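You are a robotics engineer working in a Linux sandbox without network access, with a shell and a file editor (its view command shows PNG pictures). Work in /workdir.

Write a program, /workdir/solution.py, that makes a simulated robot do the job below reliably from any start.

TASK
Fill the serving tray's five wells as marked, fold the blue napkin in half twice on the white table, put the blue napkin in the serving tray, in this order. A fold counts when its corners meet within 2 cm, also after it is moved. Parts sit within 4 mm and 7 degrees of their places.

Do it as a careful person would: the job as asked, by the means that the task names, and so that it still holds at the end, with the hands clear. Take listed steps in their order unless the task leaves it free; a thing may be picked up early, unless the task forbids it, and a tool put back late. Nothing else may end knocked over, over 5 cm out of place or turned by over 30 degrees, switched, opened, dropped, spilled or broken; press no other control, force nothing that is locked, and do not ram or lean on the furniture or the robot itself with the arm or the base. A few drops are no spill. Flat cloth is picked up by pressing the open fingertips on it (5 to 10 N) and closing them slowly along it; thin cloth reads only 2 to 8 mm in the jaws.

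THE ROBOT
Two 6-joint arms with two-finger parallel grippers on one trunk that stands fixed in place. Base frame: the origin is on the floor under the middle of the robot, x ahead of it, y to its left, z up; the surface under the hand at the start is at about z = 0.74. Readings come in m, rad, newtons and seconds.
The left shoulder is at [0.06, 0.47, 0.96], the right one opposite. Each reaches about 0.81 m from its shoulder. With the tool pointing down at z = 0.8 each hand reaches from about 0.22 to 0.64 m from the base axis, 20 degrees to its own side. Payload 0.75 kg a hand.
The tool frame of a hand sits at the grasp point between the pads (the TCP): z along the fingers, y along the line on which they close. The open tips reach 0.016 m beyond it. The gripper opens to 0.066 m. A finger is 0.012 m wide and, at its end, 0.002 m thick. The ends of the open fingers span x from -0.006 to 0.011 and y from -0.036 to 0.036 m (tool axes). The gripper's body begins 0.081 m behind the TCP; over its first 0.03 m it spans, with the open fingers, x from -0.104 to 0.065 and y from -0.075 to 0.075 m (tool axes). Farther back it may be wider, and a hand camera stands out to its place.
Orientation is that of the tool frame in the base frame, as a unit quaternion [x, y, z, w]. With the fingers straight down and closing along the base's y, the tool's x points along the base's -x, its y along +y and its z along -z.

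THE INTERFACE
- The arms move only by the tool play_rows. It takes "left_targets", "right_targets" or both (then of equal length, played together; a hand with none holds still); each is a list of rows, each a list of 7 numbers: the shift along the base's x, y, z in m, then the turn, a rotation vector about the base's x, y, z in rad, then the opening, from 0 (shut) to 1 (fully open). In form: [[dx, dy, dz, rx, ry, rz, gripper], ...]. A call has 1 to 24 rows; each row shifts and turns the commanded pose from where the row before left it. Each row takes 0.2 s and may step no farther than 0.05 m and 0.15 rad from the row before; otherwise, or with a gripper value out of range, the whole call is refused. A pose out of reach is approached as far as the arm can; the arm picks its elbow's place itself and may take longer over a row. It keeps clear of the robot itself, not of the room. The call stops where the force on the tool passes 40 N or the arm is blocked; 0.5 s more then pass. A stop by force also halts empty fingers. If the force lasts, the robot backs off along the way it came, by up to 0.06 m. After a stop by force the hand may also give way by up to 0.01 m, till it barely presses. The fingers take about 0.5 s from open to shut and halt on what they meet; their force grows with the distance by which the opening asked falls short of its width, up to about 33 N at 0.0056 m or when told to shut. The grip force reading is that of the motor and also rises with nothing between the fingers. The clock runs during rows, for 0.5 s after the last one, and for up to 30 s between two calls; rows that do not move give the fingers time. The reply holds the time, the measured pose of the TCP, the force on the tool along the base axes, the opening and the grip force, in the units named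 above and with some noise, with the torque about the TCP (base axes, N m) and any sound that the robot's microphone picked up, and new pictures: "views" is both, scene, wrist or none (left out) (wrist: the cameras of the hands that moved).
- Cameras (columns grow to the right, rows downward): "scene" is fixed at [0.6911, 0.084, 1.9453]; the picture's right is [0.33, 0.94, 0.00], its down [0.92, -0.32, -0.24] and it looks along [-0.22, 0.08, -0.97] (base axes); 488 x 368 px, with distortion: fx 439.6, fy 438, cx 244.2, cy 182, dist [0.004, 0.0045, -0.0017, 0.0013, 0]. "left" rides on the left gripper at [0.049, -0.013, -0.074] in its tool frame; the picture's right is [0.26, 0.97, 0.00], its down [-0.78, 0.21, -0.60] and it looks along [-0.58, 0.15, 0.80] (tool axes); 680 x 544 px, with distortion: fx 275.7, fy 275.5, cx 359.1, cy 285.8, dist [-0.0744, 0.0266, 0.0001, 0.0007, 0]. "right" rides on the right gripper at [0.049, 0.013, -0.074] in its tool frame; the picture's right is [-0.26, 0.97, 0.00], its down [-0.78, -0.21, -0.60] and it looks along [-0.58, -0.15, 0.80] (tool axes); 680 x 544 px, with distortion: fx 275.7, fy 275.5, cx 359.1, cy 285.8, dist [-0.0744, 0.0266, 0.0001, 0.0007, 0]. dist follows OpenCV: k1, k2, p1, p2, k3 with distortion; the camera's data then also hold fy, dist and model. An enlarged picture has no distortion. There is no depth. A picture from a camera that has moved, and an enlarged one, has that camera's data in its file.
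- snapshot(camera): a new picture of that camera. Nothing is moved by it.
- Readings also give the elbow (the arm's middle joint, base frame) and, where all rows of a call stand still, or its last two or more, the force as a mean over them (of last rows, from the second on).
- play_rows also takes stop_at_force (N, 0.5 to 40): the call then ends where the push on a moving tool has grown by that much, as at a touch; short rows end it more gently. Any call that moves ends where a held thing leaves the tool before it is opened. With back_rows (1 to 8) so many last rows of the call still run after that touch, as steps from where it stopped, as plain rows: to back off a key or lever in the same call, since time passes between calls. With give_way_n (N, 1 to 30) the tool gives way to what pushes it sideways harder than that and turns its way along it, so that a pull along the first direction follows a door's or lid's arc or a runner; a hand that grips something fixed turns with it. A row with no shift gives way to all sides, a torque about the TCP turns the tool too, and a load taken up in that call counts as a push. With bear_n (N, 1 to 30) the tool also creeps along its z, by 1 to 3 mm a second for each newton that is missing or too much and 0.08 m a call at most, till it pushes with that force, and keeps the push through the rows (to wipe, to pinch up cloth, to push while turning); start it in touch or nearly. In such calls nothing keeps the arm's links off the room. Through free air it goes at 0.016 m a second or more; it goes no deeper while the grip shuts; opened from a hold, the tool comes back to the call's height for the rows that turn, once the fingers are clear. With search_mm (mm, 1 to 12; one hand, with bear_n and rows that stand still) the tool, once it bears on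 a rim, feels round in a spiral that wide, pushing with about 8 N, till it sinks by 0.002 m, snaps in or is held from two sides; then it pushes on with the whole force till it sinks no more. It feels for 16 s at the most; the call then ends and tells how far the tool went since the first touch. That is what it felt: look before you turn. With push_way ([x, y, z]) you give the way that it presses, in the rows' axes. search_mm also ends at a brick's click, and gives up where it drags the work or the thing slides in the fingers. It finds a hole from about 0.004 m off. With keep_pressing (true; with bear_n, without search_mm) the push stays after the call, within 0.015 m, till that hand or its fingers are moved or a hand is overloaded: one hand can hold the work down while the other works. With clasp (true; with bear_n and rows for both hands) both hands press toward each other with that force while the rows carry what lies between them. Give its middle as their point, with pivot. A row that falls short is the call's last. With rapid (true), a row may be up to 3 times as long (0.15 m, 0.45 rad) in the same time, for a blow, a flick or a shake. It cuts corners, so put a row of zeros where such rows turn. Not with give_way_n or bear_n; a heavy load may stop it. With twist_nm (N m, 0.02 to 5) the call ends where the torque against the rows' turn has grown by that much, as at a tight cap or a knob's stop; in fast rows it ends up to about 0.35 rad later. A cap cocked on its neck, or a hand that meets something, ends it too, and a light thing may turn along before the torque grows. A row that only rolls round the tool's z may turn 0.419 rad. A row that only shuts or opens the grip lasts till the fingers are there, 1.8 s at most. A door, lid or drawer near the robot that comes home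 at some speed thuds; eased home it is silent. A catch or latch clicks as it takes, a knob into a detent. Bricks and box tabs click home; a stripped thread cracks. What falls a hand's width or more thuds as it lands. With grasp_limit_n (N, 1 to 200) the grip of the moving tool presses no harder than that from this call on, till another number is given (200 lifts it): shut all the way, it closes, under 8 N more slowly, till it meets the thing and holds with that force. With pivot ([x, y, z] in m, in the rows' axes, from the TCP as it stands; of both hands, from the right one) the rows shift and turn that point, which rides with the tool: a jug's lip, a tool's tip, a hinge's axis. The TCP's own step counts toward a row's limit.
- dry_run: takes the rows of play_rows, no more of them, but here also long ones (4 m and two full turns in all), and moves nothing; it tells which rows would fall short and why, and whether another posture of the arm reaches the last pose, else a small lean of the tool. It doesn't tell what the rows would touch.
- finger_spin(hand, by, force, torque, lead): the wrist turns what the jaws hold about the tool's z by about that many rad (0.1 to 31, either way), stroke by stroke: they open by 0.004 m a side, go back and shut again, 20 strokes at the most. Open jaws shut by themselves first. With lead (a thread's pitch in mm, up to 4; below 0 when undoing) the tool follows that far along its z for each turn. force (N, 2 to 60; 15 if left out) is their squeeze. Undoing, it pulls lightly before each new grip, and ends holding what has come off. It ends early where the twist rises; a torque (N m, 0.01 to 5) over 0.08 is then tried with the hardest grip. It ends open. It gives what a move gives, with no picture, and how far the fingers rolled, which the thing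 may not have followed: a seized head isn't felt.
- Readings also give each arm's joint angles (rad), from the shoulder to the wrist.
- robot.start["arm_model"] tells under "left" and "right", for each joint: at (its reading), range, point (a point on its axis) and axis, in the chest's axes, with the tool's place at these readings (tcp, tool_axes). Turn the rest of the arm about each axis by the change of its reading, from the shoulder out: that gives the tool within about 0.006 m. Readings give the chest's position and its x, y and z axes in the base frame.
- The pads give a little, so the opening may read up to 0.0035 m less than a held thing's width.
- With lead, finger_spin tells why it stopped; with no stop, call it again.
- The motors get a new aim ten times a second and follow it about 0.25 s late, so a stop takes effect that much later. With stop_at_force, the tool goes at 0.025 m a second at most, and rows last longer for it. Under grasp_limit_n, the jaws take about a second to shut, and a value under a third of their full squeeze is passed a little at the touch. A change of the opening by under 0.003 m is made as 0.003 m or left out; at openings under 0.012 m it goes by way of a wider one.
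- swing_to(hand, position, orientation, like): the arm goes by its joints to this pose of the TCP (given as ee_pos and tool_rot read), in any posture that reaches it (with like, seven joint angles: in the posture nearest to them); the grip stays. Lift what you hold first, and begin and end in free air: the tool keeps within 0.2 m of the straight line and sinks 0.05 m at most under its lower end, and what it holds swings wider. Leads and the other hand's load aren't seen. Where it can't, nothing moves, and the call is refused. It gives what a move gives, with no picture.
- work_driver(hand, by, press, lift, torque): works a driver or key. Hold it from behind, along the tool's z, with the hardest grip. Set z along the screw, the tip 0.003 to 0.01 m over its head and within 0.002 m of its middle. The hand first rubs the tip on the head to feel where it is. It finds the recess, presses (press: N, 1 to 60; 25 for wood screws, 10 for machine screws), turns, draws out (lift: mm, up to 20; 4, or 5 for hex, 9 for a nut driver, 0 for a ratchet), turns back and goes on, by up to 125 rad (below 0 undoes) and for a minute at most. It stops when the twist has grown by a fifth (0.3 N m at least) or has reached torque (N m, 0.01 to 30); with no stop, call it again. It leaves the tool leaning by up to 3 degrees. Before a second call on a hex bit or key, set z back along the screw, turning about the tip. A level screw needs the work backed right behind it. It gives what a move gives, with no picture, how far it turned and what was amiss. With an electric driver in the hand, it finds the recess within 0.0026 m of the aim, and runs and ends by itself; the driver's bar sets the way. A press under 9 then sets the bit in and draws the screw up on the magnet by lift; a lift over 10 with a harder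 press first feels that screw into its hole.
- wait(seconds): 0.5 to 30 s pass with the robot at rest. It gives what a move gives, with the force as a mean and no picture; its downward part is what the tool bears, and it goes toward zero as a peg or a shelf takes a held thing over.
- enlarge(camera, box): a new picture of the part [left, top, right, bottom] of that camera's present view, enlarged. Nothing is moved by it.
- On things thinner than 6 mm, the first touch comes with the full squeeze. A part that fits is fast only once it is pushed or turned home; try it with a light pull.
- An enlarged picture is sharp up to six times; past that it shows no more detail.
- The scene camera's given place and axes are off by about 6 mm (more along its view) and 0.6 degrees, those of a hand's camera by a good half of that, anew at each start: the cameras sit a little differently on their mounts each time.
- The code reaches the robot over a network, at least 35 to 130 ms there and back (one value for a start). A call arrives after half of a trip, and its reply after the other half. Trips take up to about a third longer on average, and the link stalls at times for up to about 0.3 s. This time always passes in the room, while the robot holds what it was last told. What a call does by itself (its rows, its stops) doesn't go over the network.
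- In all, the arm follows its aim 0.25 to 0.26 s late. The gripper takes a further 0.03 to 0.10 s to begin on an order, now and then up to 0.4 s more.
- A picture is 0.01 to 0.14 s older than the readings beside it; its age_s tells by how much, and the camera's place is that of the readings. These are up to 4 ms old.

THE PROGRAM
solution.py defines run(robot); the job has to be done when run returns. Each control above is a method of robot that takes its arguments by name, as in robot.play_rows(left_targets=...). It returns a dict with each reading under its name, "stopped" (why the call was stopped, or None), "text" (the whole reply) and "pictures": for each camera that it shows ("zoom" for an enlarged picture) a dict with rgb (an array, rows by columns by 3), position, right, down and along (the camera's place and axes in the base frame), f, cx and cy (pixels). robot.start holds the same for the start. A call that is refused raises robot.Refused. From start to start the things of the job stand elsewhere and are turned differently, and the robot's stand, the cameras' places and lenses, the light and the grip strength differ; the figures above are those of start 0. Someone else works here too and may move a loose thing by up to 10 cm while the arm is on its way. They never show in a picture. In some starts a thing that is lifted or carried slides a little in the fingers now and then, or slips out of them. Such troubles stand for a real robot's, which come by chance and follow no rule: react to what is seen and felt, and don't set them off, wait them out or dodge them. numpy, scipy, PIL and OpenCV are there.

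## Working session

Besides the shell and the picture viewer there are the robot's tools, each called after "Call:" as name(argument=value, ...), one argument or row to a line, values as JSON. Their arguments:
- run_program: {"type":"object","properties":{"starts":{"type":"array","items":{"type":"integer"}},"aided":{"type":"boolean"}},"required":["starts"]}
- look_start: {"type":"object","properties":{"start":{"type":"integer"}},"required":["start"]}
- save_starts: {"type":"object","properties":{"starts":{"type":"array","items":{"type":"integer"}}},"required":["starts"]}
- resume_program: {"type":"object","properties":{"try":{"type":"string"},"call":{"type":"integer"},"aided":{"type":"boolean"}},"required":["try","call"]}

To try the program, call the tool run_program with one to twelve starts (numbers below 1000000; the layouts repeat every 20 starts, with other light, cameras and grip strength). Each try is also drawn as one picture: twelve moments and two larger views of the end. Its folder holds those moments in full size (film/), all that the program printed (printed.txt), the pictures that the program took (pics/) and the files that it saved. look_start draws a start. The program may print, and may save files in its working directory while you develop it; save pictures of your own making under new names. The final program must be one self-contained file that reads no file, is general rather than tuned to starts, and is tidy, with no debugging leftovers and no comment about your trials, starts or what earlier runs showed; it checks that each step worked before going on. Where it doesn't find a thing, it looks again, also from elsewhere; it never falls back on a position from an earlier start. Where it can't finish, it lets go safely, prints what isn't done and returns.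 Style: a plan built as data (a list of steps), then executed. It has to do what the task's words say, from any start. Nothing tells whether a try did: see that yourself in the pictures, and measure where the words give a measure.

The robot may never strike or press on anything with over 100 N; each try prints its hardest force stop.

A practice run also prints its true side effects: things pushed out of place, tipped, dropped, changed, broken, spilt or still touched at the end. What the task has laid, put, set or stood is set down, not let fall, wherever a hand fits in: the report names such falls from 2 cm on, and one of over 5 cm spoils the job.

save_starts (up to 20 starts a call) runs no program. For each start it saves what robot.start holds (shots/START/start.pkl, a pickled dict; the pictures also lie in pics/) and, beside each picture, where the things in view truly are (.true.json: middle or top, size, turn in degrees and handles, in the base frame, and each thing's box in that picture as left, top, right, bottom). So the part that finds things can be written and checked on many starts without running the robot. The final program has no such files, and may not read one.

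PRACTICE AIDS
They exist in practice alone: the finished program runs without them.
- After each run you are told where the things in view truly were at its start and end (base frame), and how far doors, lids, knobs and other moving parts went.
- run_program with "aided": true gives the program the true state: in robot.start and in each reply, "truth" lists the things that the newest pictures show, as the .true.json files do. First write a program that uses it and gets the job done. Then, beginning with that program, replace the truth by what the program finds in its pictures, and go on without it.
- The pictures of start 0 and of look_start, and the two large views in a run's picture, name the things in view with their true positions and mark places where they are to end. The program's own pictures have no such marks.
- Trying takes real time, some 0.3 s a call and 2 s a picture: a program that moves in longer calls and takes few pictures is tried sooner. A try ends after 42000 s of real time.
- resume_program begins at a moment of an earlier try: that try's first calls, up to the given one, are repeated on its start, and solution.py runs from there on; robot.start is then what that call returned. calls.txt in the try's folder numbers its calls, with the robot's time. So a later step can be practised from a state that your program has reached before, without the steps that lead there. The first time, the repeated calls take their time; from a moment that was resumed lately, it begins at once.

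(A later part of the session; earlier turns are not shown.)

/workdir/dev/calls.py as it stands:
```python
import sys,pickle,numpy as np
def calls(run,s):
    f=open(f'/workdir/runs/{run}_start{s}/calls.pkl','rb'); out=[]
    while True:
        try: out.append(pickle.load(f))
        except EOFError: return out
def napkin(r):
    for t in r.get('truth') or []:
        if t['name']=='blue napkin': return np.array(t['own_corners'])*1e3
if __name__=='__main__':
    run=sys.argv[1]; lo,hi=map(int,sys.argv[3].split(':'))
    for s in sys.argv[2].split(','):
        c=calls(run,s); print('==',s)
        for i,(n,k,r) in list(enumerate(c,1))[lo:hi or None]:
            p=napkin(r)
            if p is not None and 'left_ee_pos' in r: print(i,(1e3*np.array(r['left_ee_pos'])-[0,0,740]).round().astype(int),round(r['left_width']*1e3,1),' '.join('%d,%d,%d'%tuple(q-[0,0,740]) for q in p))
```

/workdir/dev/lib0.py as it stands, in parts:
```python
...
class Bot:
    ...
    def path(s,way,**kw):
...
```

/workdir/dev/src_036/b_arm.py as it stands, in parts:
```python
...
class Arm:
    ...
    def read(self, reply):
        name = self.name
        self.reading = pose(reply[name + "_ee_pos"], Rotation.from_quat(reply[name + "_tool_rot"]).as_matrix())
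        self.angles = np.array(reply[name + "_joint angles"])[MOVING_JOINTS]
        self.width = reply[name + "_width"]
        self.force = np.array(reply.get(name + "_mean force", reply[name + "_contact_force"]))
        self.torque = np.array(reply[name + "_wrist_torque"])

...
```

```bash
cd /workdir; grep -B3 "closed right \[-18\|closed right \[-22" runs/037_start7/log.txt | cut -c1-400; grep -n -B2 "closed right" runs/037_start1/log.txt | grep "\[[0-9]*\] t" | cut -c1-200; grep -n -B2 "closed right" runs/037_start9/log.txt | grep "\[[0-9]*\] t" | cut -c1-200;  awk '/test lift/{p=1} p' runs/037_start4/log.txt | head -5 | cut -c1-300
```

```text
[42] t=85.5 (406) | r [333.5  63.1 763.8] e[ -0.1   2.4 -12.8] F[ -4. -10.   7.] w50.8 
    pressed right [-0.7  0.8  3.2] [ 0.2 -0.1 -0.3]
[43] t=89.0 (424) | r [332.3  64.2 761.1] e[-17.6  25.6  -0.2] F[-0. 12.  6.] w0.0 
    closed right [-18.   27.    3.3] [ 2.1 -0.7  2.9] WIDTH 0.0
--
[74] t=156.2 (710) | r [335.6  61.3 765. ] e[  3.3   1.5 -12.3] F[-3. -9.  6.] w62.4 
    pressed right [ 2.8 -0.1  3.7] [ 0.2 -0.2 -0.1]
[75] t=159.6 (725) | r [329.6  62.5 761.8] e[-25.5  31.7  -0. ] F[-2. 15.  6.] w0.0 
    closed right [-22.5  32.2   4. ] [ 2.6 -0.9  3.7] WIDTH 0.0
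29-[12] t=28.7 (57) | l [501.3  57.  760.7] e[ 1.2 -3.2  0.2] F[1. 0. 7.] w1.6 | r [ 452.1 -251.2  759.1] e[ 1.7  1.3 -0.1] F[-5. -4.  7.] w1.8 
73-[43] t=89.6 (419) | r [356.5  52.4 762.5] e[-5.3 15.1  0.6] F[0. 8. 8.] w0.0 
84-[51] t=107.1 (507) | r [357.8  52.2 762.4] e[-8.2 17.7  0.1] F[1. 7. 7.] w0.0 
95-[59] t=124.7 (579) | r [357.1  53.2 761.8] e[-9.3 18.8  0.1] F[0. 8. 7.] w0.0 
106-[67] t=142.5 (652) | r [359.2  62.8 762.3] e[-9.9 18.   0.2] F[1. 8. 8.] w0.0 
117-[75] t=160.5 (724) | r [358.   59.6 762.2] e[-9.2 18.1  0.4] F[0. 8. 8.] w0.0 
29-[12] t=28.3 (58) | l [466.7  44.9 759.5] e[-0.3 -0.2  0.1] F[-8.  8.  7.] w1.9 | r [ 441.7 -272.3  758.2] e[ 1.5 -1.3 -0.1] F[-3. -2.  7.] w4.0 
73-[43] t=87.9 (429) | r [359.   25.1 760.9] e[-0.6 12.1  1.4] F[1. 5. 5.] w0.0 
84-[51] t=104.4 (521) | r [361.2  29.5 760.9] e[-3.2 13.2  1.5] F[1. 5. 6.] w2.2 
    test lift 1.1
[69] t=145.9 (635) | r [351.1 -88.3 883.8] e[  99.9  442.1 -111.1] F[-2. -6.  0.] w0.0 stops so far: 1, the hardest at 40 N stopped in row 9 (right hand): the force on the tool passed its limit at 40 N (the readings are from after the stop); the commanded pose is now the measured one stopped in row 
TROUBLE an arm was stopped on its way (stopped in row 9 (right hand): the force on the tool passed its limit at 40 N (the readings are from after the stop); the commanded pose is now the measured one)
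```

```bash
cd /workdir; cat > dev/t41.py <<'E'
"""corners of the laid end, per call round the second fold's release"""
import sys,re; sys.path.insert(0,'/workdir/dev')
from calls import calls, napkin
import numpy as np
for a in sys.argv[1:]:
    run,starts=a.split(':')
    for s in starts.split(','):
        t=open(f'/workdir/runs/{run}_start{s}/log.txt').read()
        if 'AT laid' not in t: continue
        n=int(re.findall(r'\[(\d+)\] t=',t[:t.index('AT laid')])[-1]); c=calls(run,s); o=f'{run} s{s} [{n}]'
        for i in range(n,n+8):
            if i>len(c): break
            p=napkin(c[i-1][2])
            if p is not None and 'left_ee_pos' in c[i-1][2]:
                m=p[1:3].mean(0)*[1,1,0]+[0,0,740]; o+=' | %d: '%i+' '.join('%d,%d,%d'%tuple(np.round(q-m)) for q in p[[0,3]])
        print(o)
E
python3 dev/t41.py 037:0,3,6,9,14,18 036:0,1,3,4,7,9,10,14,17,18,19
```

```text
037 s0 [50] | 50: 6,78,8 0,67,24 | 51: 4,79,8 1,66,25 | 52: 4,79,8 0,66,25 | 53: 4,79,9 0,65,26 | 54: 0,82,11 -2,68,20 | 55: 17,-2,3 3,-18,1 | 56: 17,-2,3 3,-18,1 | 57: 17,-2,3 3,-18,1
037 s3 [50] | 50: 0,60,28 -12,52,34 | 51: -2,59,29 -14,51,34 | 52: -2,59,29 -14,51,34 | 53: -2,60,29 -14,50,34 | 54: 4,0,2 -6,-2,2 | 55: 4,0,2 -6,-2,2 | 56: 4,0,2 -6,-2,2 | 57: 4,0,2 -6,-2,2
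037 s6 [66] | 66: 9,72,11 -5,58,31 | 67: 9,72,10 -5,58,32 | 68: 8,72,10 -5,58,31 | 69: 8,72,10 -5,58,31 | 70: 21,21,5 5,1,2 | 71: 21,21,5 5,1,2 | 72: 21,21,5 5,1,2 | 73: 21,21,5 5,1,2
037 s9 [58] | 58: -6,64,18 -14,48,35 | 59: -6,64,16 -14,48,35 | 60: -6,62,15 -14,46,35 | 61: -6,63,15 -14,47,35 | 62: -4,60,11 -10,46,23 | 63: 6,-28,1 -4,-30,1 | 64: 6,-28,1 -4,-30,1 | 65: 6,-28,1 -4,-30,1
037 s14 [61] | 61: -3,67,13 -10,47,35 | 62: -4,66,14 -11,45,35 | 63: -4,66,14 -11,45,35 | 64: -4,66,14 -12,45,35 | 65: -6,65,6 0,-26,1 | 66: 13,-22,1 0,-26,1 | 67: 13,-22,1 0,-26,1 | 68: 13,-22,1 0,-26,1
037 s18 [61] | 61: -4,75,20 -12,53,37 | 62: -4,75,20 -12,53,36 | 63: -4,75,20 -12,53,36 | 64: -5,75,20 -12,52,36 | 65: -6,72,4 -12,57,23 | 66: 14,-14,1 2,-17,1 | 67: 14,-14,1 2,-17,1 | 68: 14,-14,1 2,-17,1
036 s0 [169] | 169: -8,64,21 -16,54,31 | 170: -9,61,22 -18,52,31 | 171: -8,61,22 -18,52,31 | 172: -8,61,23 -18,51,31 | 173: -4,58,24 -4,-14,12 | 174: 12,-8,2 -1,-13,2 | 175: 12,-8,2 -1,-13,2 | 176: 12,-8,2 -1,-13,2
036 s1 [171] | 171: -16,62,19 -15,44,35 | 172: -13,56,21 -17,42,34 | 173: -13,56,22 -17,42,34 | 174: -12,54,23 -17,40,34 | 175: 7,-10,3 -1,-14,2 | 176: 7,-10,3 -1,-14,2 | 177: 7,-10,3 -1,-14,2 | 178: 7,-10,3 -1,-14,2
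036 s3 [229] | 229: 0,60,30 -14,50,35 | 230: -2,58,31 -17,50,35 | 231: -2,58,31 -18,50,35 | 232: -2,58,31 -18,50,35 | 233: 4,-4,2 -8,-6,3 | 234: 4,-4,2 -8,-6,3 | 235: 4,-4,2 -8,-6,3 | 236: 4,-4,2 -8,-6,3
036 s4 [144] | 144: -4,64,23 -10,44,35 | 145: -4,56,28 -14,40,35 | 146: -4,56,28 -14,40,35 | 147: -5,56,29 -14,40,35 | 148: 2,26,33 -6,-14,2 | 149: 6,-4,2 -4,-12,2 | 150: 6,-4,2 -4,-12,2 | 151: 6,-4,2 -4,-12,2
036 s7 [132] | 132: -10,79,10 -9,50,36 | 133: -12,78,10 -10,49,36 | 134: -12,78,10 -11,49,36 | 135: -12,78,10 -11,49,36 | 136: 11,1,1 -2,-4,2 | 137: 11,1,1 -2,-4,2 | 138: 11,1,1 -2,-4,2 | 139: 11,1,1 -2,-4,2
036 s9 [121] | 121: -2,56,31 -14,48,33 | 122: -4,54,31 -14,48,34 | 123: -4,54,31 -14,48,34 | 124: -4,54,31 -14,47,34 | 125: 4,-4,3 -6,-11,2 | 126: 4,-4,3 -6,-11,2 | 127: 4,-4,3 -6,-11,2 | 128: 4,-4,3 -6,-11,2
036 s10 [206] | 206: 9,70,24 -3,58,33 | 207: 8,70,24 -4,57,33 | 208: 8,70,24 -4,57,33 | 209: 8,70,24 -4,57,33 | 210: 0,74,10 -7,56,27 | 211: 8,74,2 -2,-16,1 | 212: 8,74,2 -2,-16,1 | 213: 8,74,2 -2,-16,1
036 s14 [132] | 132: 4,54,27 -12,49,31 | 133: 2,52,29 -15,48,31 | 134: 2,52,29 -15,48,31 | 135: 2,52,29 -15,47,31 | 136: 7,-1,1 -6,-4,3 | 137: 7,-1,1 -6,-4,3 | 138: 7,-1,1 -6,-4,3 | 139: 7,-1,1 -6,-4,3
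036 s17 [202] | 202: -8,68,22 -14,52,34 | 203: -10,68,21 -16,50,34 | 204: -10,66,21 -16,50,34 | 205: -10,66,21 -16,50,34 | 206: -13,66,9 -15,47,26 | 207: -4,67,4 -1,-24,1 | 208: -4,67,4 -1,-24,1 | 209: -4,67,4 -1,-24,1
036 s18 [132] | 132: -2,78,17 -4,44,35 | 133: -1,78,18 -4,44,35 | 134: -1,78,18 -4,42,35 | 135: -1,78,18 -4,42,35 | 136: 13,4,1 0,0,2 | 137: 13,4,1 0,0,2 | 138: 13,4,1 0,0,2 | 139: 13,4,1 0,0,2
036 s19 [120] | 120: -4,60,29 -14,52,33 | 121: -4,60,29 -14,50,33 | 122: -4,60,29 -14,51,33 | 123: -4,59,29 -14,51,33 | 124: 1,-4,3 -10,-12,3 | 125: 1,-4,3 -10,-12,3 | 126: 1,-4,3 -10,-12,3 | 127: 1,-4,3 -10,-12,3
```

```bash
cd /workdir && wc -l src/*.py && cat src/a_geom.py src/b_arm.py
```

```text
  250 src/a_geom.py
  425 src/b_arm.py
  165 src/c_cloth_see.py
  164 src/d_tray_see.py
  318 src/e_fill.py
  378 src/f_fold.py
   90 src/g_carry.py
   68 src/z_dev.py
 1858 total
"""Fills the serving tray's wells, folds the napkin twice and lays it in the tray."""
import re
from collections import namedtuple

import cv2
import numpy as np
from scipy import ndimage
from scipy.interpolate import CubicHermiteSpline
from scipy.optimize import least_squares
from scipy.spatial.transform import Rotation

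HANDS = ("left", "right")
UP = np.array([0.0, 0.0, 1.0])
TABLE_Z = 0.74


# ---------------------------------------------------------------- geometry

def turn(vector):
    return Rotation.from_rotvec(vector).as_matrix()


def turn_vector(matrix):
    return Rotation.from_matrix(matrix[:3, :3]).as_rotvec()


def pose(position=(0, 0, 0), axes=None):
    result = np.eye(4)
    result[:3, 3] = position
    if axes is not None:
        result[:3, :3] = axes[:3, :3]
    return result


def inverse(frame):
    return pose(-frame[:3, :3].T @ frame[:3, 3], frame[:3, :3].T)


def apply(frame, points):
    return np.asarray(points, float) @ frame[:3, :3].T + frame[:3, 3]


def nudged(frame, step, pivot=None):
    """The frame shifted by step[:3] and turned by step[3:] about the pivot (default: its origin)."""
    pivot = frame[:3, 3] if pivot is None else pivot
    rotation = turn(step[3:6])
    return pose(pivot + step[:3] + rotation @ (frame[:3, 3] - pivot), rotation @ frame[:3, :3])


def gap(frame, other):
    """The step that takes the frame to the other one."""
    return np.r_[other[:3, 3] - frame[:3, 3], turn_vector(other[:3, :3] @ frame[:3, :3].T)]


def unit(vectors):
    return vectors / (np.linalg.norm(vectors, axis=-1, keepdims=True) + 1e-12)


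def heading(vector):
    return np.arctan2(vector[1], vector[0])


def level(angle):
    return np.array([np.cos(angle), np.sin(angle), 0.0])


def wrap(angle):
    return (angle + np.pi) % (2 * np.pi) - np.pi


def pointing_down(yaw, lean=0.0):
    """Tool axes with the hand camera facing along yaw and the fingers leaning that way."""
    return turn(UP * yaw) @ turn([0, -lean, 0]) @ np.diag([-1.0, 1.0, -1.0])


def grid(*axes):
    return np.stack(np.meshgrid(*axes, indexing="ij"), -1).reshape(-1, len(axes))


# ---------------------------------------------------------------- pictures

class View:
    """A picture together with its lens and the place of its camera."""

    def __init__(self, picture):
        self.rgb = np.asarray(picture["rgb"], np.float32)
        self.size = np.array(self.rgb.shape[1::-1])
        axes = np.stack([picture["right"], picture["down"], picture["along"]], 1)
        self.camera = pose(picture["position"], Rotation.from_matrix(axes).as_matrix())
        self.focal = np.array([picture["f"], picture.get("fy", picture["f"])])
        self.middle = np.array([picture["cx"], picture["cy"]])
        self.dist = np.array(picture.get("dist", np.zeros(5)), float)
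        self.hidden = np.zeros(self.rgb.shape[:2], np.uint8)
        self.white = np.percentile(self.rgb[::4, ::4, 1], 95)
        self._blurred = {}

    def project(self, points, camera=None):
        local = apply(inverse(self.camera if camera is None else camera), points)
        return self.pixels(local)

    def pixels(self, local):
        depth = np.maximum(local[..., 2], 0.3 * np.linalg.norm(local, axis=-1))
        x, y = local[..., 0] / depth, local[..., 1] / depth
        k1, k2, p1, p2, k3 = self.dist
        r = x * x + y * y
        gain = 1 + r * (k1 + r * (k2 + r * k3))
        bent = np.stack([x * gain + 2 * p1 * x * y + p2 * (r + 2 * x * x),
                         y * gain + p1 * (r + 2 * y * y) + 2 * p2 * x * y], -1)
        return bent * self.focal + self.middle

    def on_plane(self, pixels, height, camera=None):
        camera = self.camera if camera is None else camera
        flat = (np.asarray(pixels, float).reshape(-1, 1, 2) - self.middle) / self.focal
        flat = cv2.undistortPoints(flat, np.eye(3), self.dist).reshape(-1, 2)
        rays = np.c_[flat, np.ones(len(flat))] @ camera[:3, :3].T
        return camera[:3, 3] + rays * ((height - camera[2, 3]) / rays[:, 2:])

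    def sees(self, pixels, margin=3):
        inside = ((pixels > margin) & (pixels < self.size - 1 - margin)).all(-1)
        index = np.clip(pixels, 0, self.size - 1).astype(int)
        return inside & (self.hidden[index[..., 1], index[..., 0]] == 0)

    def colour(self, pixels, blur=0.7):
        if blur not in self._blurred:
            self._blurred[blur] = cv2.GaussianBlur(self.rgb, (0, 0), blur)
        return sample(self._blurred[blur], pixels)


def sample(image, pixels):
    """The image's values at these pixel positions, interpolated."""
    flat = np.asarray(pixels, np.float32).reshape(-1, 2)
    padded = np.pad(flat, ((0, -len(flat) % 1024 or 1024 * (len(flat) == 0)), (0, 0))).reshape(-1, 1024, 2)
    values = cv2.remap(image, padded, None, cv2.INTER_LINEAR, borderMode=cv2.BORDER_REPLICATE)
    return values.reshape(-1, *image.shape[2:])[:len(flat)].reshape(*np.shape(pixels)[:-1], *image.shape[2:])


class Edges:
    """Points on a thing's edges, each with its direction and its look.

    A look is the change of log colour from the edge's left to its right, then the least brightness of its lighter
    side as a share of the picture's white.
    """

    def __init__(self, points=(), tangents=(), looks=()):
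        self.points, self.tangents = np.reshape(points, (-1, 3)), np.reshape(tangents, (-1, 3))
        self.looks = np.reshape(looks, (-1, 4))

    def __len__(self):
        return len(self.points)

    def __add__(self, other):
        return Edges(np.r_[self.points, other.points], np.r_[self.tangents, other.tangents],
                     np.r_[self.looks, other.looks])

    def __getitem__(self, index):
        return Edges(self.points[index], self.tangents[index], self.looks[index])

    def moved(self, frame):
        return Edges(apply(frame, self.points), self.tangents @ frame[:3, :3].T, self.looks)

    @staticmethod
    def line(start, end, look, count):
        start, end = np.array(start, float), np.array(end, float)
        shares = (np.arange(count)[:, None] + 1) / (count + 1)
        return Edges(start + shares * (end - start), [unit(end - start)] * count, [look] * count)

    @staticmethod
    def circle(middle, radius, look, count):
        angles = np.arange(count) * 2 * np.pi / count
        radial = np.stack([np.cos(angles), np.sin(angles), 0 * angles], 1)
        return Edges(middle + radius * radial, np.cross(UP, radial), [look] * count)

    def in_picture(self, view, camera):
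        """Pixel positions, and the unit normals that point to each edge's right."""
        pixels = view.project(self.points, camera)
        along = unit(view.project(self.points + 1e-4 * self.tangents, camera) - pixels)
        return pixels, np.stack([-along[:, 1], along[:, 0]], 1)


def likeness(view, left, right, looks):
    """Near 1 where the colours left and right of an edge have the expected look, 0 or less where they don't."""
    seen, expected = np.log((right + 8) / (left + 8)), looks[..., :3]
    dot = np.einsum("...i,...i", seen, expected)
    power = (expected ** 2).sum(-1)
    astray = np.maximum(np.einsum("...i,...i", seen, seen) - dot ** 2 / power, 0) / power
    score = np.clip(dot / power, -0.3, 1.0) - 1.5 * np.minimum(np.sqrt(astray), 0.4) * (dot > 0)
    light = np.maximum(left[..., 1], right[..., 1]) >= looks[..., 3] * view.white
    return np.where(light, score, np.minimum(score, 0))


def locate_edges(view, edges, camera, radius):
    """Where each edge lies in the picture, sought along its normal; also which were in view and which were found."""
    pixels, normals = edges.in_picture(view, camera)
    offsets = np.arange(-radius - 2, radius + 2.01, 0.5)
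    colours = view.colour(pixels[:, None] + normals[:, None] * offsets[:, None])
    score = likeness(view, colours[:, :-8], colours[:, 8:], edges.looks[:, None])
    slope = np.maximum(((colours[:, 6:-2] - colours[:, 2:-6]) * unit(edges.looks[:, None, :3])).sum(-1), 0)
    offsets = offsets[4:-4]
    merit = np.maximum(score, 0) * np.sqrt(slope) * np.exp(-0.5 * (offsets / (radius + 1)) ** 2)
    best = merit.argmax(1)
    near = slope * (abs(offsets - offsets[best][:, None]) <= 2)
    weights = np.maximum(near - 0.6 * near.max(1, keepdims=True), 0) + 1e-9 * (offsets == offsets[best][:, None])
    shift = (weights * offsets).sum(1) / weights.sum(1)
    visible = view.sees(pixels + 3 * normals) & view.sees(pixels - 3 * normals)
    found = visible & (score[np.arange(len(best)), best] > 0.25) & (abs(shift) < radius - 0.25)
    return pixels + normals * shift[:, None], normals, visible, found


class Fit:
    """Parameters refined till a model's edges lie on those of a picture.

    edges_at(parameters) gives the edges and camera_at(parameters) the camera's pose among them. The parameters are
    scaled so that each is expected to be about 1 or less, and are held toward zero by that much.
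    """

    def __init__(self, view, edges_at, camera_at, guess, radii=(8, 5, 3, 3)):
        x = np.array(guess, float)
        for radius in radii:
            targets, normals, visible, found = locate_edges(view, edges_at(x), camera_at(x), radius)

            def misfit(y):
                return ((view.project(edges_at(y).points, camera_at(y)) - targets) * normals).sum(1)[found]

            errors = misfit(x)
            slopes = np.stack([(misfit(x + 1e-3 * row) - errors) * 1e3 for row in np.eye(len(x))], 1)
            for _ in range(4):
                weights = 1 / (1 + (errors / (0.25 * radius)) ** 2) / 1.5 ** 2
                normal = slopes.T @ (slopes * weights[:, None]) + np.eye(len(x))
                x -= np.linalg.solve(normal, slopes.T @ (weights * errors) + x)
                errors = misfit(x)
        self.x, self.covariance = x, np.linalg.inv(normal)
        self.count = int((abs(errors) < 1.2).sum())
        self.share = self.count / max(visible.sum(), 1)


def best_camera(view, edges, camera, pivot, steps, width):
    """Of the camera's poses after these steps about the pivot, the one under which the edges match best."""
    edges = edges[view.sees(view.project(edges.points, camera), -20)]
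    if len(edges) < 10:
        return camera
    edges = edges[::len(edges) // 200 + 1]
    _, normals = edges.in_picture(view, camera)
    scores = []
    for chunk in np.array_split(steps, len(steps) // 400 + 1):
        turns = Rotation.from_rotvec(chunk[:, 3:]).as_matrix()
        places = pivot + chunk[:, :3] + turns @ (camera[:3, 3] - pivot)
        pixels = view.pixels((edges.points - places[:, None]) @ (turns @ camera[:3, :3]))
        left, right = (view.colour(pixels + side * width * normals, width / 2) for side in (-1, 1))
        scores.append((likeness(view, left, right, edges.looks) * view.sees(pixels)).sum(1))
    return nudged(camera, steps[np.concatenate(scores).argmax()], pivot)


# ---------------------------------------------------------------- the arms

FULL_OPENING = 0.066
TIP = np.array([0.0035, 0.0, 0.016])
FINGER_OUTLINE = np.array([[0.01593, 0.01748, -0.02], [0.00856, 0.0005, 0.01757],
                           [-0.00134, 0.00007, 0.01647], [-0.02433, 0.00638, -0.048]])
FINGER_LOOK = (1.0, 0.9, 0.9, 0.0)
MOVING_JOINTS = [0, 1, 3, 4, 5, 6]
LONGEST_SPAN = 0.586


class Trouble(Exception):
    """A step did not work out."""


def finger_outlines(width):
    return [(FINGER_OUTLINE + [0, width / 2, 0]) * [1, side, 1] for side in (-1, 1)]


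def finger_edges(width):
    edges = Edges()
    for outline in finger_outlines(width):
        for index, count in enumerate((14, 5, 20)):
            ends = outline[index:index + 2]
            edges += Edges.line(*(ends if outline[0, 1] > 0 else ends[::-1]), FINGER_LOOK, count)
    return edges


class Arm:
    """One arm: its kinematics, and what the pictures have shown of how its tool truly lies.

    The error of the readings is put down to offsets of the six joints, of the tool on the wrist, and of the whole arm
    in the scene camera's frame. Each fitted hand picture refines these offsets.
    """

    SPREAD = np.r_[0.012, 0.012, 0.015, 0.03, 0.025, 0.04, [0.001] * 3, 0.004, 0.004, 0.01, 0.015, 0.015, 0.002, 0.012]
    UNEXPLAINED = np.r_[[0.001] * 3, [0.003] * 3]

    def __init__(self, name, start):
        self.name, self.hand = name, 1 if name == "right" else -1
        model = start["arm_model"][name]
        chest = pose(start["chest position"], np.array(start["chest axes"]).T)
        self.joint_points = apply(chest, np.array(model["point"])[MOVING_JOINTS])
        self.joint_axes = unit(np.array(model["axis"])[MOVING_JOINTS] @ chest[:3, :3].T)
        self.rest_angles = np.array(model["at"])[MOVING_JOINTS]
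        self.limits = np.array(model["range"])[MOVING_JOINTS]
        self.rest_tool = chest @ pose(model["tcp"], Rotation.from_matrix(np.array(model["tool_axes"]).T).as_matrix())
        self.shoulder = self.joint_points[1]
        self.wrist = apply(inverse(self.rest_tool), self.joint_points[4])
        self.offsets = np.zeros(len(self.SPREAD))
        self.covariance = np.diag(self.SPREAD ** 2)
        self.extra = np.zeros(6)
        self.read(start)
        self.senses = np.zeros(6)
        self.restart(nudged(self.reading, 0.85 * self.lead(self.angles)))
        self.opening = min(self.width, FULL_OPENING)
        self.mount = inverse(self.reading) @ View(start["pictures"][name]).camera
        self.mount_share = 0.5

    def read(self, reply):
        name = self.name
        self.reading = pose(reply[name + "_ee_pos"], Rotation.from_quat(reply[name + "_tool_rot"]).as_matrix())
        self.angles = np.array(reply[name + "_joint angles"])[MOVING_JOINTS]
        self.width = reply[name + "_width"]
        self.force = np.array(reply.get(name + "_mean force", reply[name + "_contact_force"]))
        self.torque = np.array(reply[name + "_wrist_torque"])

    def restart(self, command):
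        """Takes note that the robot holds this command and has come to rest."""
        self.command, self.aim, self.trim = command, self.reading, np.zeros(6)

    def correct(self):
        """Takes what the arm has fallen short of its aim as something to make up for in the next short moves."""
        self.trim, self.aim = self.trim + gap(self.reading, self.aim), self.reading

    def lead(self, angles):
        """How far the command has to be ahead of the reading to make up for weight and for the joints' friction."""
        tool, slopes = self.kinematics(angles)
        lever = -slopes[2] - np.cross(slopes[3:].T, tool[:3, :3] @ self.wrist)[:, 2]
        sag = [0, 3.02 * lever[1] - 0.23, 0.98 * lever[2] + 0.21, 0, 0.04 - 2.24 * slopes[2, 4], 0]
        slack = np.array([0.25, 0.03 + 1.46 * lever[1], 0.47, 0.12, 0.08, 0.32])
        return slopes @ np.radians(0.9 * slack * self.senses - sag)

    def rows(self, plan, plain):
< truncated lines 347-401 >
..., tool[:3, :3] @ point).T
            angles[joints] += np.linalg.solve(moves.T @ moves + 1e-5 * np.eye(3), moves.T @ (target - apply(tool, point)))
        return self.kinematics(angles)[0]

    def wrist_way(self, angles, wrist_angles, tips):
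        """Readings that take the fingertips through these points while the wrist's joints turn evenly to these angles."""
        angles, way = angles.copy(), []
        for tip, wrist in zip(tips, np.linspace(angles[3:], wrist_angles, len(tips) + 1)[1:]):
            angles[3:] = wrist
            way.append(self.bring(angles, [0, 1, 2], TIP, tip))
        return way

    def span(self, tool):
        """How far the arm is stretched; a wrist below the shoulder counts for more, as the shoulder nears its stop."""
        reach = apply(tool, self.wrist) - self.shoulder - self.shift
        return np.linalg.norm(reach) + 0.28 * max(0.0, -reach[2])

    @property
    def shift(self):
        """Where the base's origin lies by the scene camera's reckoning."""
        return self.offsets[12:15]

    def bearing(self, point):
        return heading(point - self.shoulder)

    def reaches(self, tool, spare=0.0):
        if self.span(tool) > LONGEST_SPAN - spare:
            return False
        angles = self.angles_for(self.reading_for(tool))
        return bool((angles > self.limits[:, 0] + 0.12).all() and (angles < self.limits[:, 1] - 0.12).all())

    def leaning(self, tool, axis=None, spare=0.0):
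        """This pose, leant about the fingertips (and about the axis, if given) just enough to be in reach."""
        tip = apply(tool, TIP)
        axis = np.cross(UP, level(self.bearing(tip))) if axis is None else axis
        options = [nudged(tool, np.r_[0, 0, 0, axis * angle * way], tip)
                   for angle in np.arange(0, 1.0, 0.01) for way in (1, -1)]
        fitting = [option for option in options if self.span(option) <= LONGEST_SPAN - spare]
        return fitting[0] if fitting else min(options, key=self.span)

    def effects(self, reading, angles):
        """How each of the offsets shifts and turns the tool."""
        axes = np.kron(np.eye(2), reading[:3, :3])
        about_up = np.r_[np.cross(UP, reading[:3, 3] - [0.5, 0.1, 0]), UP]
        return np.c_[self.kinematics(angles)[1], axes, np.eye(6)[:, :3], about_up]

    @property
    def tool(self):
        """Where the tool truly is."""
        return nudged(self.reading, self.effects(self.reading, self.angles) @ self.offsets + self.extra)

    @property
    def aim_tool(self):
        """Where the tool would truly be, had it reached its aim."""
        return nudged(self.tool, gap(self.reading, self.aim))

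    def reading_for(self, tool, wrist=None):
        """The reading at which the tool truly has this pose."""
        error = self.effects(tool, self.angles_for(tool, wrist)) @ self.offsets + self.extra
        return nudged(tool, -error)

    def find_mount(self, view):
        """Finds where the hand camera sits on the tool from the outline of the fingers."""
        edges = finger_edges(self.width)
        across, along = np.arange(-0.010, 0.0101, 0.0014), np.arange(-0.018, 0.0181, 0.003)
        shifts = grid(across, across, along) @ self.mount[:3, :3].T
        rough = best_camera(view, edges, self.mount, np.zeros(3), np.c_[shifts, 0 * shifts], 4)
        spread = np.r_[[0.006] * 3, [0.005] * 3]
        fit = Fit(view, lambda x: edges, lambda x: nudged(self.mount, x * spread), gap(self.mount, rough) / spread)
        if fit.share > self.mount_share and fit.count > 40:
            self.mount, self.mount_share = nudged(self.mount, fit.x * spread), fit.share

    def view(self, picture):
        """A hand picture with the camera's true pose as far as known, and the fingers marked as hiding the rest."""
        view = View(picture)
        if self.mount_share < 0.75 and self.width > 0.06:
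            self.find_mount(view)
        view.camera = self.tool @ self.mount
        for back, tip, far_tip, root in finger_outlines(self.width):
            outline = np.r_[np.linspace(tip + 1.8 * (back - tip), tip, 8),
                            np.linspace(far_tip, far_tip + 1.3 * (root - far_tip), 8)]
            pixels = view.project(outline, self.mount)
            border = view.size[0] * (tip[1] > 0)
            rest = [[pixels[-1, 0], 2 * view.size[1]], [border, 2 * view.size[1]], [border, pixels[0, 1]]]
            cv2.fillPoly(view.hidden, [np.r_[pixels, rest].astype(np.int32)], 1)
        view.hidden = cv2.dilate(view.hidden, np.ones((5, 5)))
        return view

    def take_bearings(self, view, edges_from, loose=0.0):
        """Refines the offsets from known edges in a hand picture; edges_from(eye) gives those seen from there.

        The thing with these edges may have slid by about the distance loose. Returns how it has moved, or None if
        the edges are not found.
        """
        effects = self.effects(self.reading, self.angles)
        root = np.linalg.cholesky(self.covariance)
        expected = effects @ self.offsets
        tool = nudged(self.reading, expected)
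        slides = loose * np.eye(6)[:, [0, 1, 5]] * [1, 1, 3]
        steps = np.c_[effects @ root, np.diag(self.UNEXPLAINED), slides]
        camera, guess = tool @ self.mount, np.zeros(steps.shape[1])
        edges = edges_from(camera[:3, 3])
        doubt = np.linalg.norm(steps, axis=1)
        rough = camera
        if doubt[3:].max() > 0.02 or doubt[:3].max() > 0.006:
            shifts, turns = np.arange(-0.036, 0.0361, 0.006), np.arange(-0.12, 0.121, 0.03)
            rough = best_camera(view, edges, camera, tool[:3, 3], grid(shifts, shifts, [0], [0], [0], turns), 5)
        if doubt[3:].max() > 0.012 or doubt[:3].max() > 0.003:
            shifts, turns = np.array([-0.005, 0, 0.005]), np.arange(-0.03, 0.031, 0.015)
            rough = best_camera(view, edges, rough, tool[:3, 3], grid(shifts, shifts, shifts, turns, turns, turns), 3)
            guess = np.linalg.pinv(steps) @ gap(tool, rough @ inverse(self.mount))
        fit = Fit(view, lambda x: edges, lambda x: nudged(self.reading, expected + steps @ x) @ self.mount, guess)
        note("bearings", self.name, fit.count, round(fit.share, 2), round(np.linalg.norm(fit.x), 1), 1e3 * (steps @ fit.x), 1e3 * fit.x[-3:] * loose)
        if fit.count < 25 or fit.share < (0.3 if np.linalg.norm(fit.x) < 2 else 0.55) or np.linalg.norm(fit.x) > 6:
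            return None
        size = len(self.offsets)
        self.offsets = self.offsets + root @ fit.x[:size]
        self.covariance = root @ fit.covariance[:size, :size] @ root.T + np.diag((0.01 * self.SPREAD) ** 2)
        self.extra = self.UNEXPLAINED * fit.x[size:size + 6]
        view.camera = self.tool @ self.mount
        return nudged(np.eye(4), -slides @ fit.x[-3:], self.tool[:3, 3])


def between(start, end, share):
    return nudged(start, share * gap(start, end))


def straight(start, end, step):
    """Poses from after start up to end, no farther apart than step."""
    way = gap(start, end)
    count = int(max(1, np.ceil(np.linalg.norm(way[:3]) / step), np.ceil(np.linalg.norm(way[3:]) / 0.14)))
    return [nudged(start, way * (index + 1) / count) for index in range(count)]


def raised(tool, height):
    return pose(tool[:3, 3] + UP * height, tool)


def tip_at(point, axes):
    """The tool pose that puts the middle between the fingertips at this point."""
    return pose(point - axes[:3, :3] @ TIP, axes)


class Body:
    """The robot: moves its arms to true poses and takes its pictures."""

    def __init__(self, robot):
        self.robot = robot
        self.arms = {name: Arm(name, robot.start) for name in HANDS}
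        self.left, self.right = self.arms["left"], self.arms["right"]
        self.overview = View(robot.start["pictures"]["scene"])
        self.scene_shift = np.zeros(3)
        self.pictures = {}
        for arm in self.arms.values():
            arm.view(robot.start["pictures"][arm.name])

    def play(self, ways, openings=None, **options):
        """Plays a list of readings for each arm, a row each; returns why the arms stopped early, if they did.

        An arm's opening is one number, reached gradually, or a list with one for each row. Where an arm falls a
        little short of a row, the remaining rows are played all the same.
        """
        count = max(len(way) for way in ways.values())
        plans = {}
        for arm, way in ways.items():
            opening = (openings or {}).get(arm, arm.opening)
            widths = opening if np.ndim(opening) else np.linspace(arm.opening, opening, count + 1)[1:]
            plans[arm] = list(zip(way + way[-1:] * (count - len(way)), widths))
        done = 0
        while done < count:
            last = min(done + 24, count)
            parts = {arm: arm.rows(plan[done:last], "bear_n" in options) for arm, plan in plans.items()}
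            reply = self.robot.play_rows(**{arm.name + "_targets": rows for arm, (rows, _) in parts.items()},
                                         **{key: options[key] for key in options if last == count or key != "views"})
            short = re.search(r"out of reach.*?row (\d+)", reply["text"])
            played = int(short.group(1)) if short else last - done
            done += played
            self.pictures = reply["pictures"]
            for arm in self.arms.values():
                arm.read(reply)
            for arm, plan in plans.items():
                (arm.aim, arm.opening), arm.command = plan[done - 1], parts[arm][1][played - 1]
            trace(self, reply, plans)
            astray = max(np.linalg.norm(gap(arm.reading, arm.aim)[:3]) for arm in plans)
            for arm in plans:
                if reply["stopped"] or "bear_n" in options or f"{arm.name} hand out of" in reply["text"]:
                    arm.restart(arm.reading)
            if reply["stopped"]:
                return reply["stopped"]
            if short and astray > 0.04:
                raise Trouble("a pose is out of the arm's reach")
        return None

    def route(self, arm, tools, step):
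        """Readings that lead through these true poses; a wide turn goes the way round that the wrist allows."""
        way = [arm.aim]
        for tool in tools:
            ends = way[-1], arm.reading_for(tool)
            angles = [arm.angles_for(end) for end in ends]
            stages = int(abs(angles[1][5] - angles[0][5]) // 1.8) * 2
            for share in np.arange(1, stages) / max(stages, 1):
                turned = arm.kinematics(angles[0] + share * (angles[1] - angles[0]))[0]
                way += straight(way[-1], pose(between(*ends, share)[:3, 3], turned), step)
            way += straight(way[-1], ends[1], step)
        return way[1:]

    def move(self, goals, openings=None, step=0.04, rest=0, **options):
        """Moves each arm through its true pose or list of them; the arms start together."""
        ways = {arm: self.route(arm, goal if isinstance(goal, list) else [goal], step) for arm, goal in goals.items()}
        return self.play({arm: way + way[-1:] * rest for arm, way in ways.items()}, openings, **options)

    def glide(self, arm, tools, step, **options):
        """Moves through true poses near the straight wrist, in more rows where the joints have to turn fast."""
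        coarse = [arm.aim] + self.route(arm, tools, step)
        changes = abs(np.diff([arm.angles_for(tool) for tool in coarse], axis=0)).max(1)
        way = [between(start, end, share) for start, end, change in zip(coarse, coarse[1:], changes)
               for share in np.linspace(0, 1, int(min(5, change // 0.22 + 1)) + 1)[1:]]
        stopped = self.play({arm: way + way[-1:]}, **options)
        arm.correct()
        return stopped

    def swing(self, arm, reading, wrist):
        """Goes by the joints to a reading, with the wrist bent down (1) or up (-1)."""
        angles = arm.angles_for(reading, wrist)
        arm.senses = np.clip(arm.senses + (angles - arm.angles) / 0.001, -1, 1)
        command = nudged(reading, arm.lead(angles))
        reply = self.robot.swing_to(hand=arm.name, position=command[:3, 3].tolist(),
                                    orientation=Rotation.from_matrix(command[:3, :3]).as_quat().tolist(),
                                    like=np.insert(angles, 2, 0.0).tolist())
        self.pictures = {}
        arm.read(reply)
        arm.aim = reading
        trace(self, reply, [arm])
        arm.restart(arm.reading if reply["stopped"] else command)
        if reply["stopped"] or arm.angles[4] * wrist < 0:
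            raise Trouble("the wrist did not turn over")

    def grip(self, openings, rows=1, **options):
        return self.play({arm: [arm.aim] * rows for arm in openings}, openings, **options)

    def travel(self, goals, openings=None, **options):
        """Moves through free air and notes how far each arm fell short."""
        stopped = self.move(goals, openings, rest=1, **options)
        if stopped:
            raise Trouble(f"an arm was stopped on its way ({stopped})")
        for arm in goals:
            arm.correct()

    def ease(self, arm, point, target, step=0.006, **options):
        """Brings a point of the tool's frame to a target near by, with the shoulder's lift and the wrist alone.

        The tool tilts a little, but no stiff joint has to turn back against its friction.
        """
        angles, start, shift = arm.angles_for(arm.aim), apply(arm.aim, point), target - apply(arm.aim_tool, point)
        shares = np.linspace(0, 1, int(np.linalg.norm(shift) / step) + 2)[1:]
        way = [arm.bring(angles, [1, 3, 4], point, start + share * shift) for share in shares]
        stopped = self.play({arm: way + way[-1:]}, **options)
        arm.correct()
        return stopped

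    def settle(self, goals, within=0.0015, tries=3):
        """Brings the arms to their true poses despite the joints' friction."""
        for _ in range(tries):
            self.travel(goals)
            goals = {arm: goal for arm, goal in goals.items() if np.linalg.norm(gap(arm.tool, goal)[:3]) > within}
            if not goals:
                break

    def hand_view(self, arm):
        """What the hand camera shows now."""
        if arm.name not in self.pictures:
            self.pictures.update(self.robot.snapshot(camera=arm.name)["pictures"])
        return arm.view(self.pictures[arm.name])

    def scene_view(self, points=None):
        """A new picture from the scene camera, enlarged round the points if there are any."""
        if points is None:
            view = View(self.robot.snapshot(camera="scene")["pictures"]["scene"])
        else:
            pixels = self.overview.project(points)
            low = np.clip(pixels.min(0), 0, self.overview.size - 20)
            high = np.clip(pixels.max(0), low + 20, self.overview.size)
            view = View(self.robot.enlarge(camera="scene", box=[int(v) for v in (*low, *high)])["pictures"]["zoom"])
        view.camera[:3, 3] += self.scene_shift
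        return view
```

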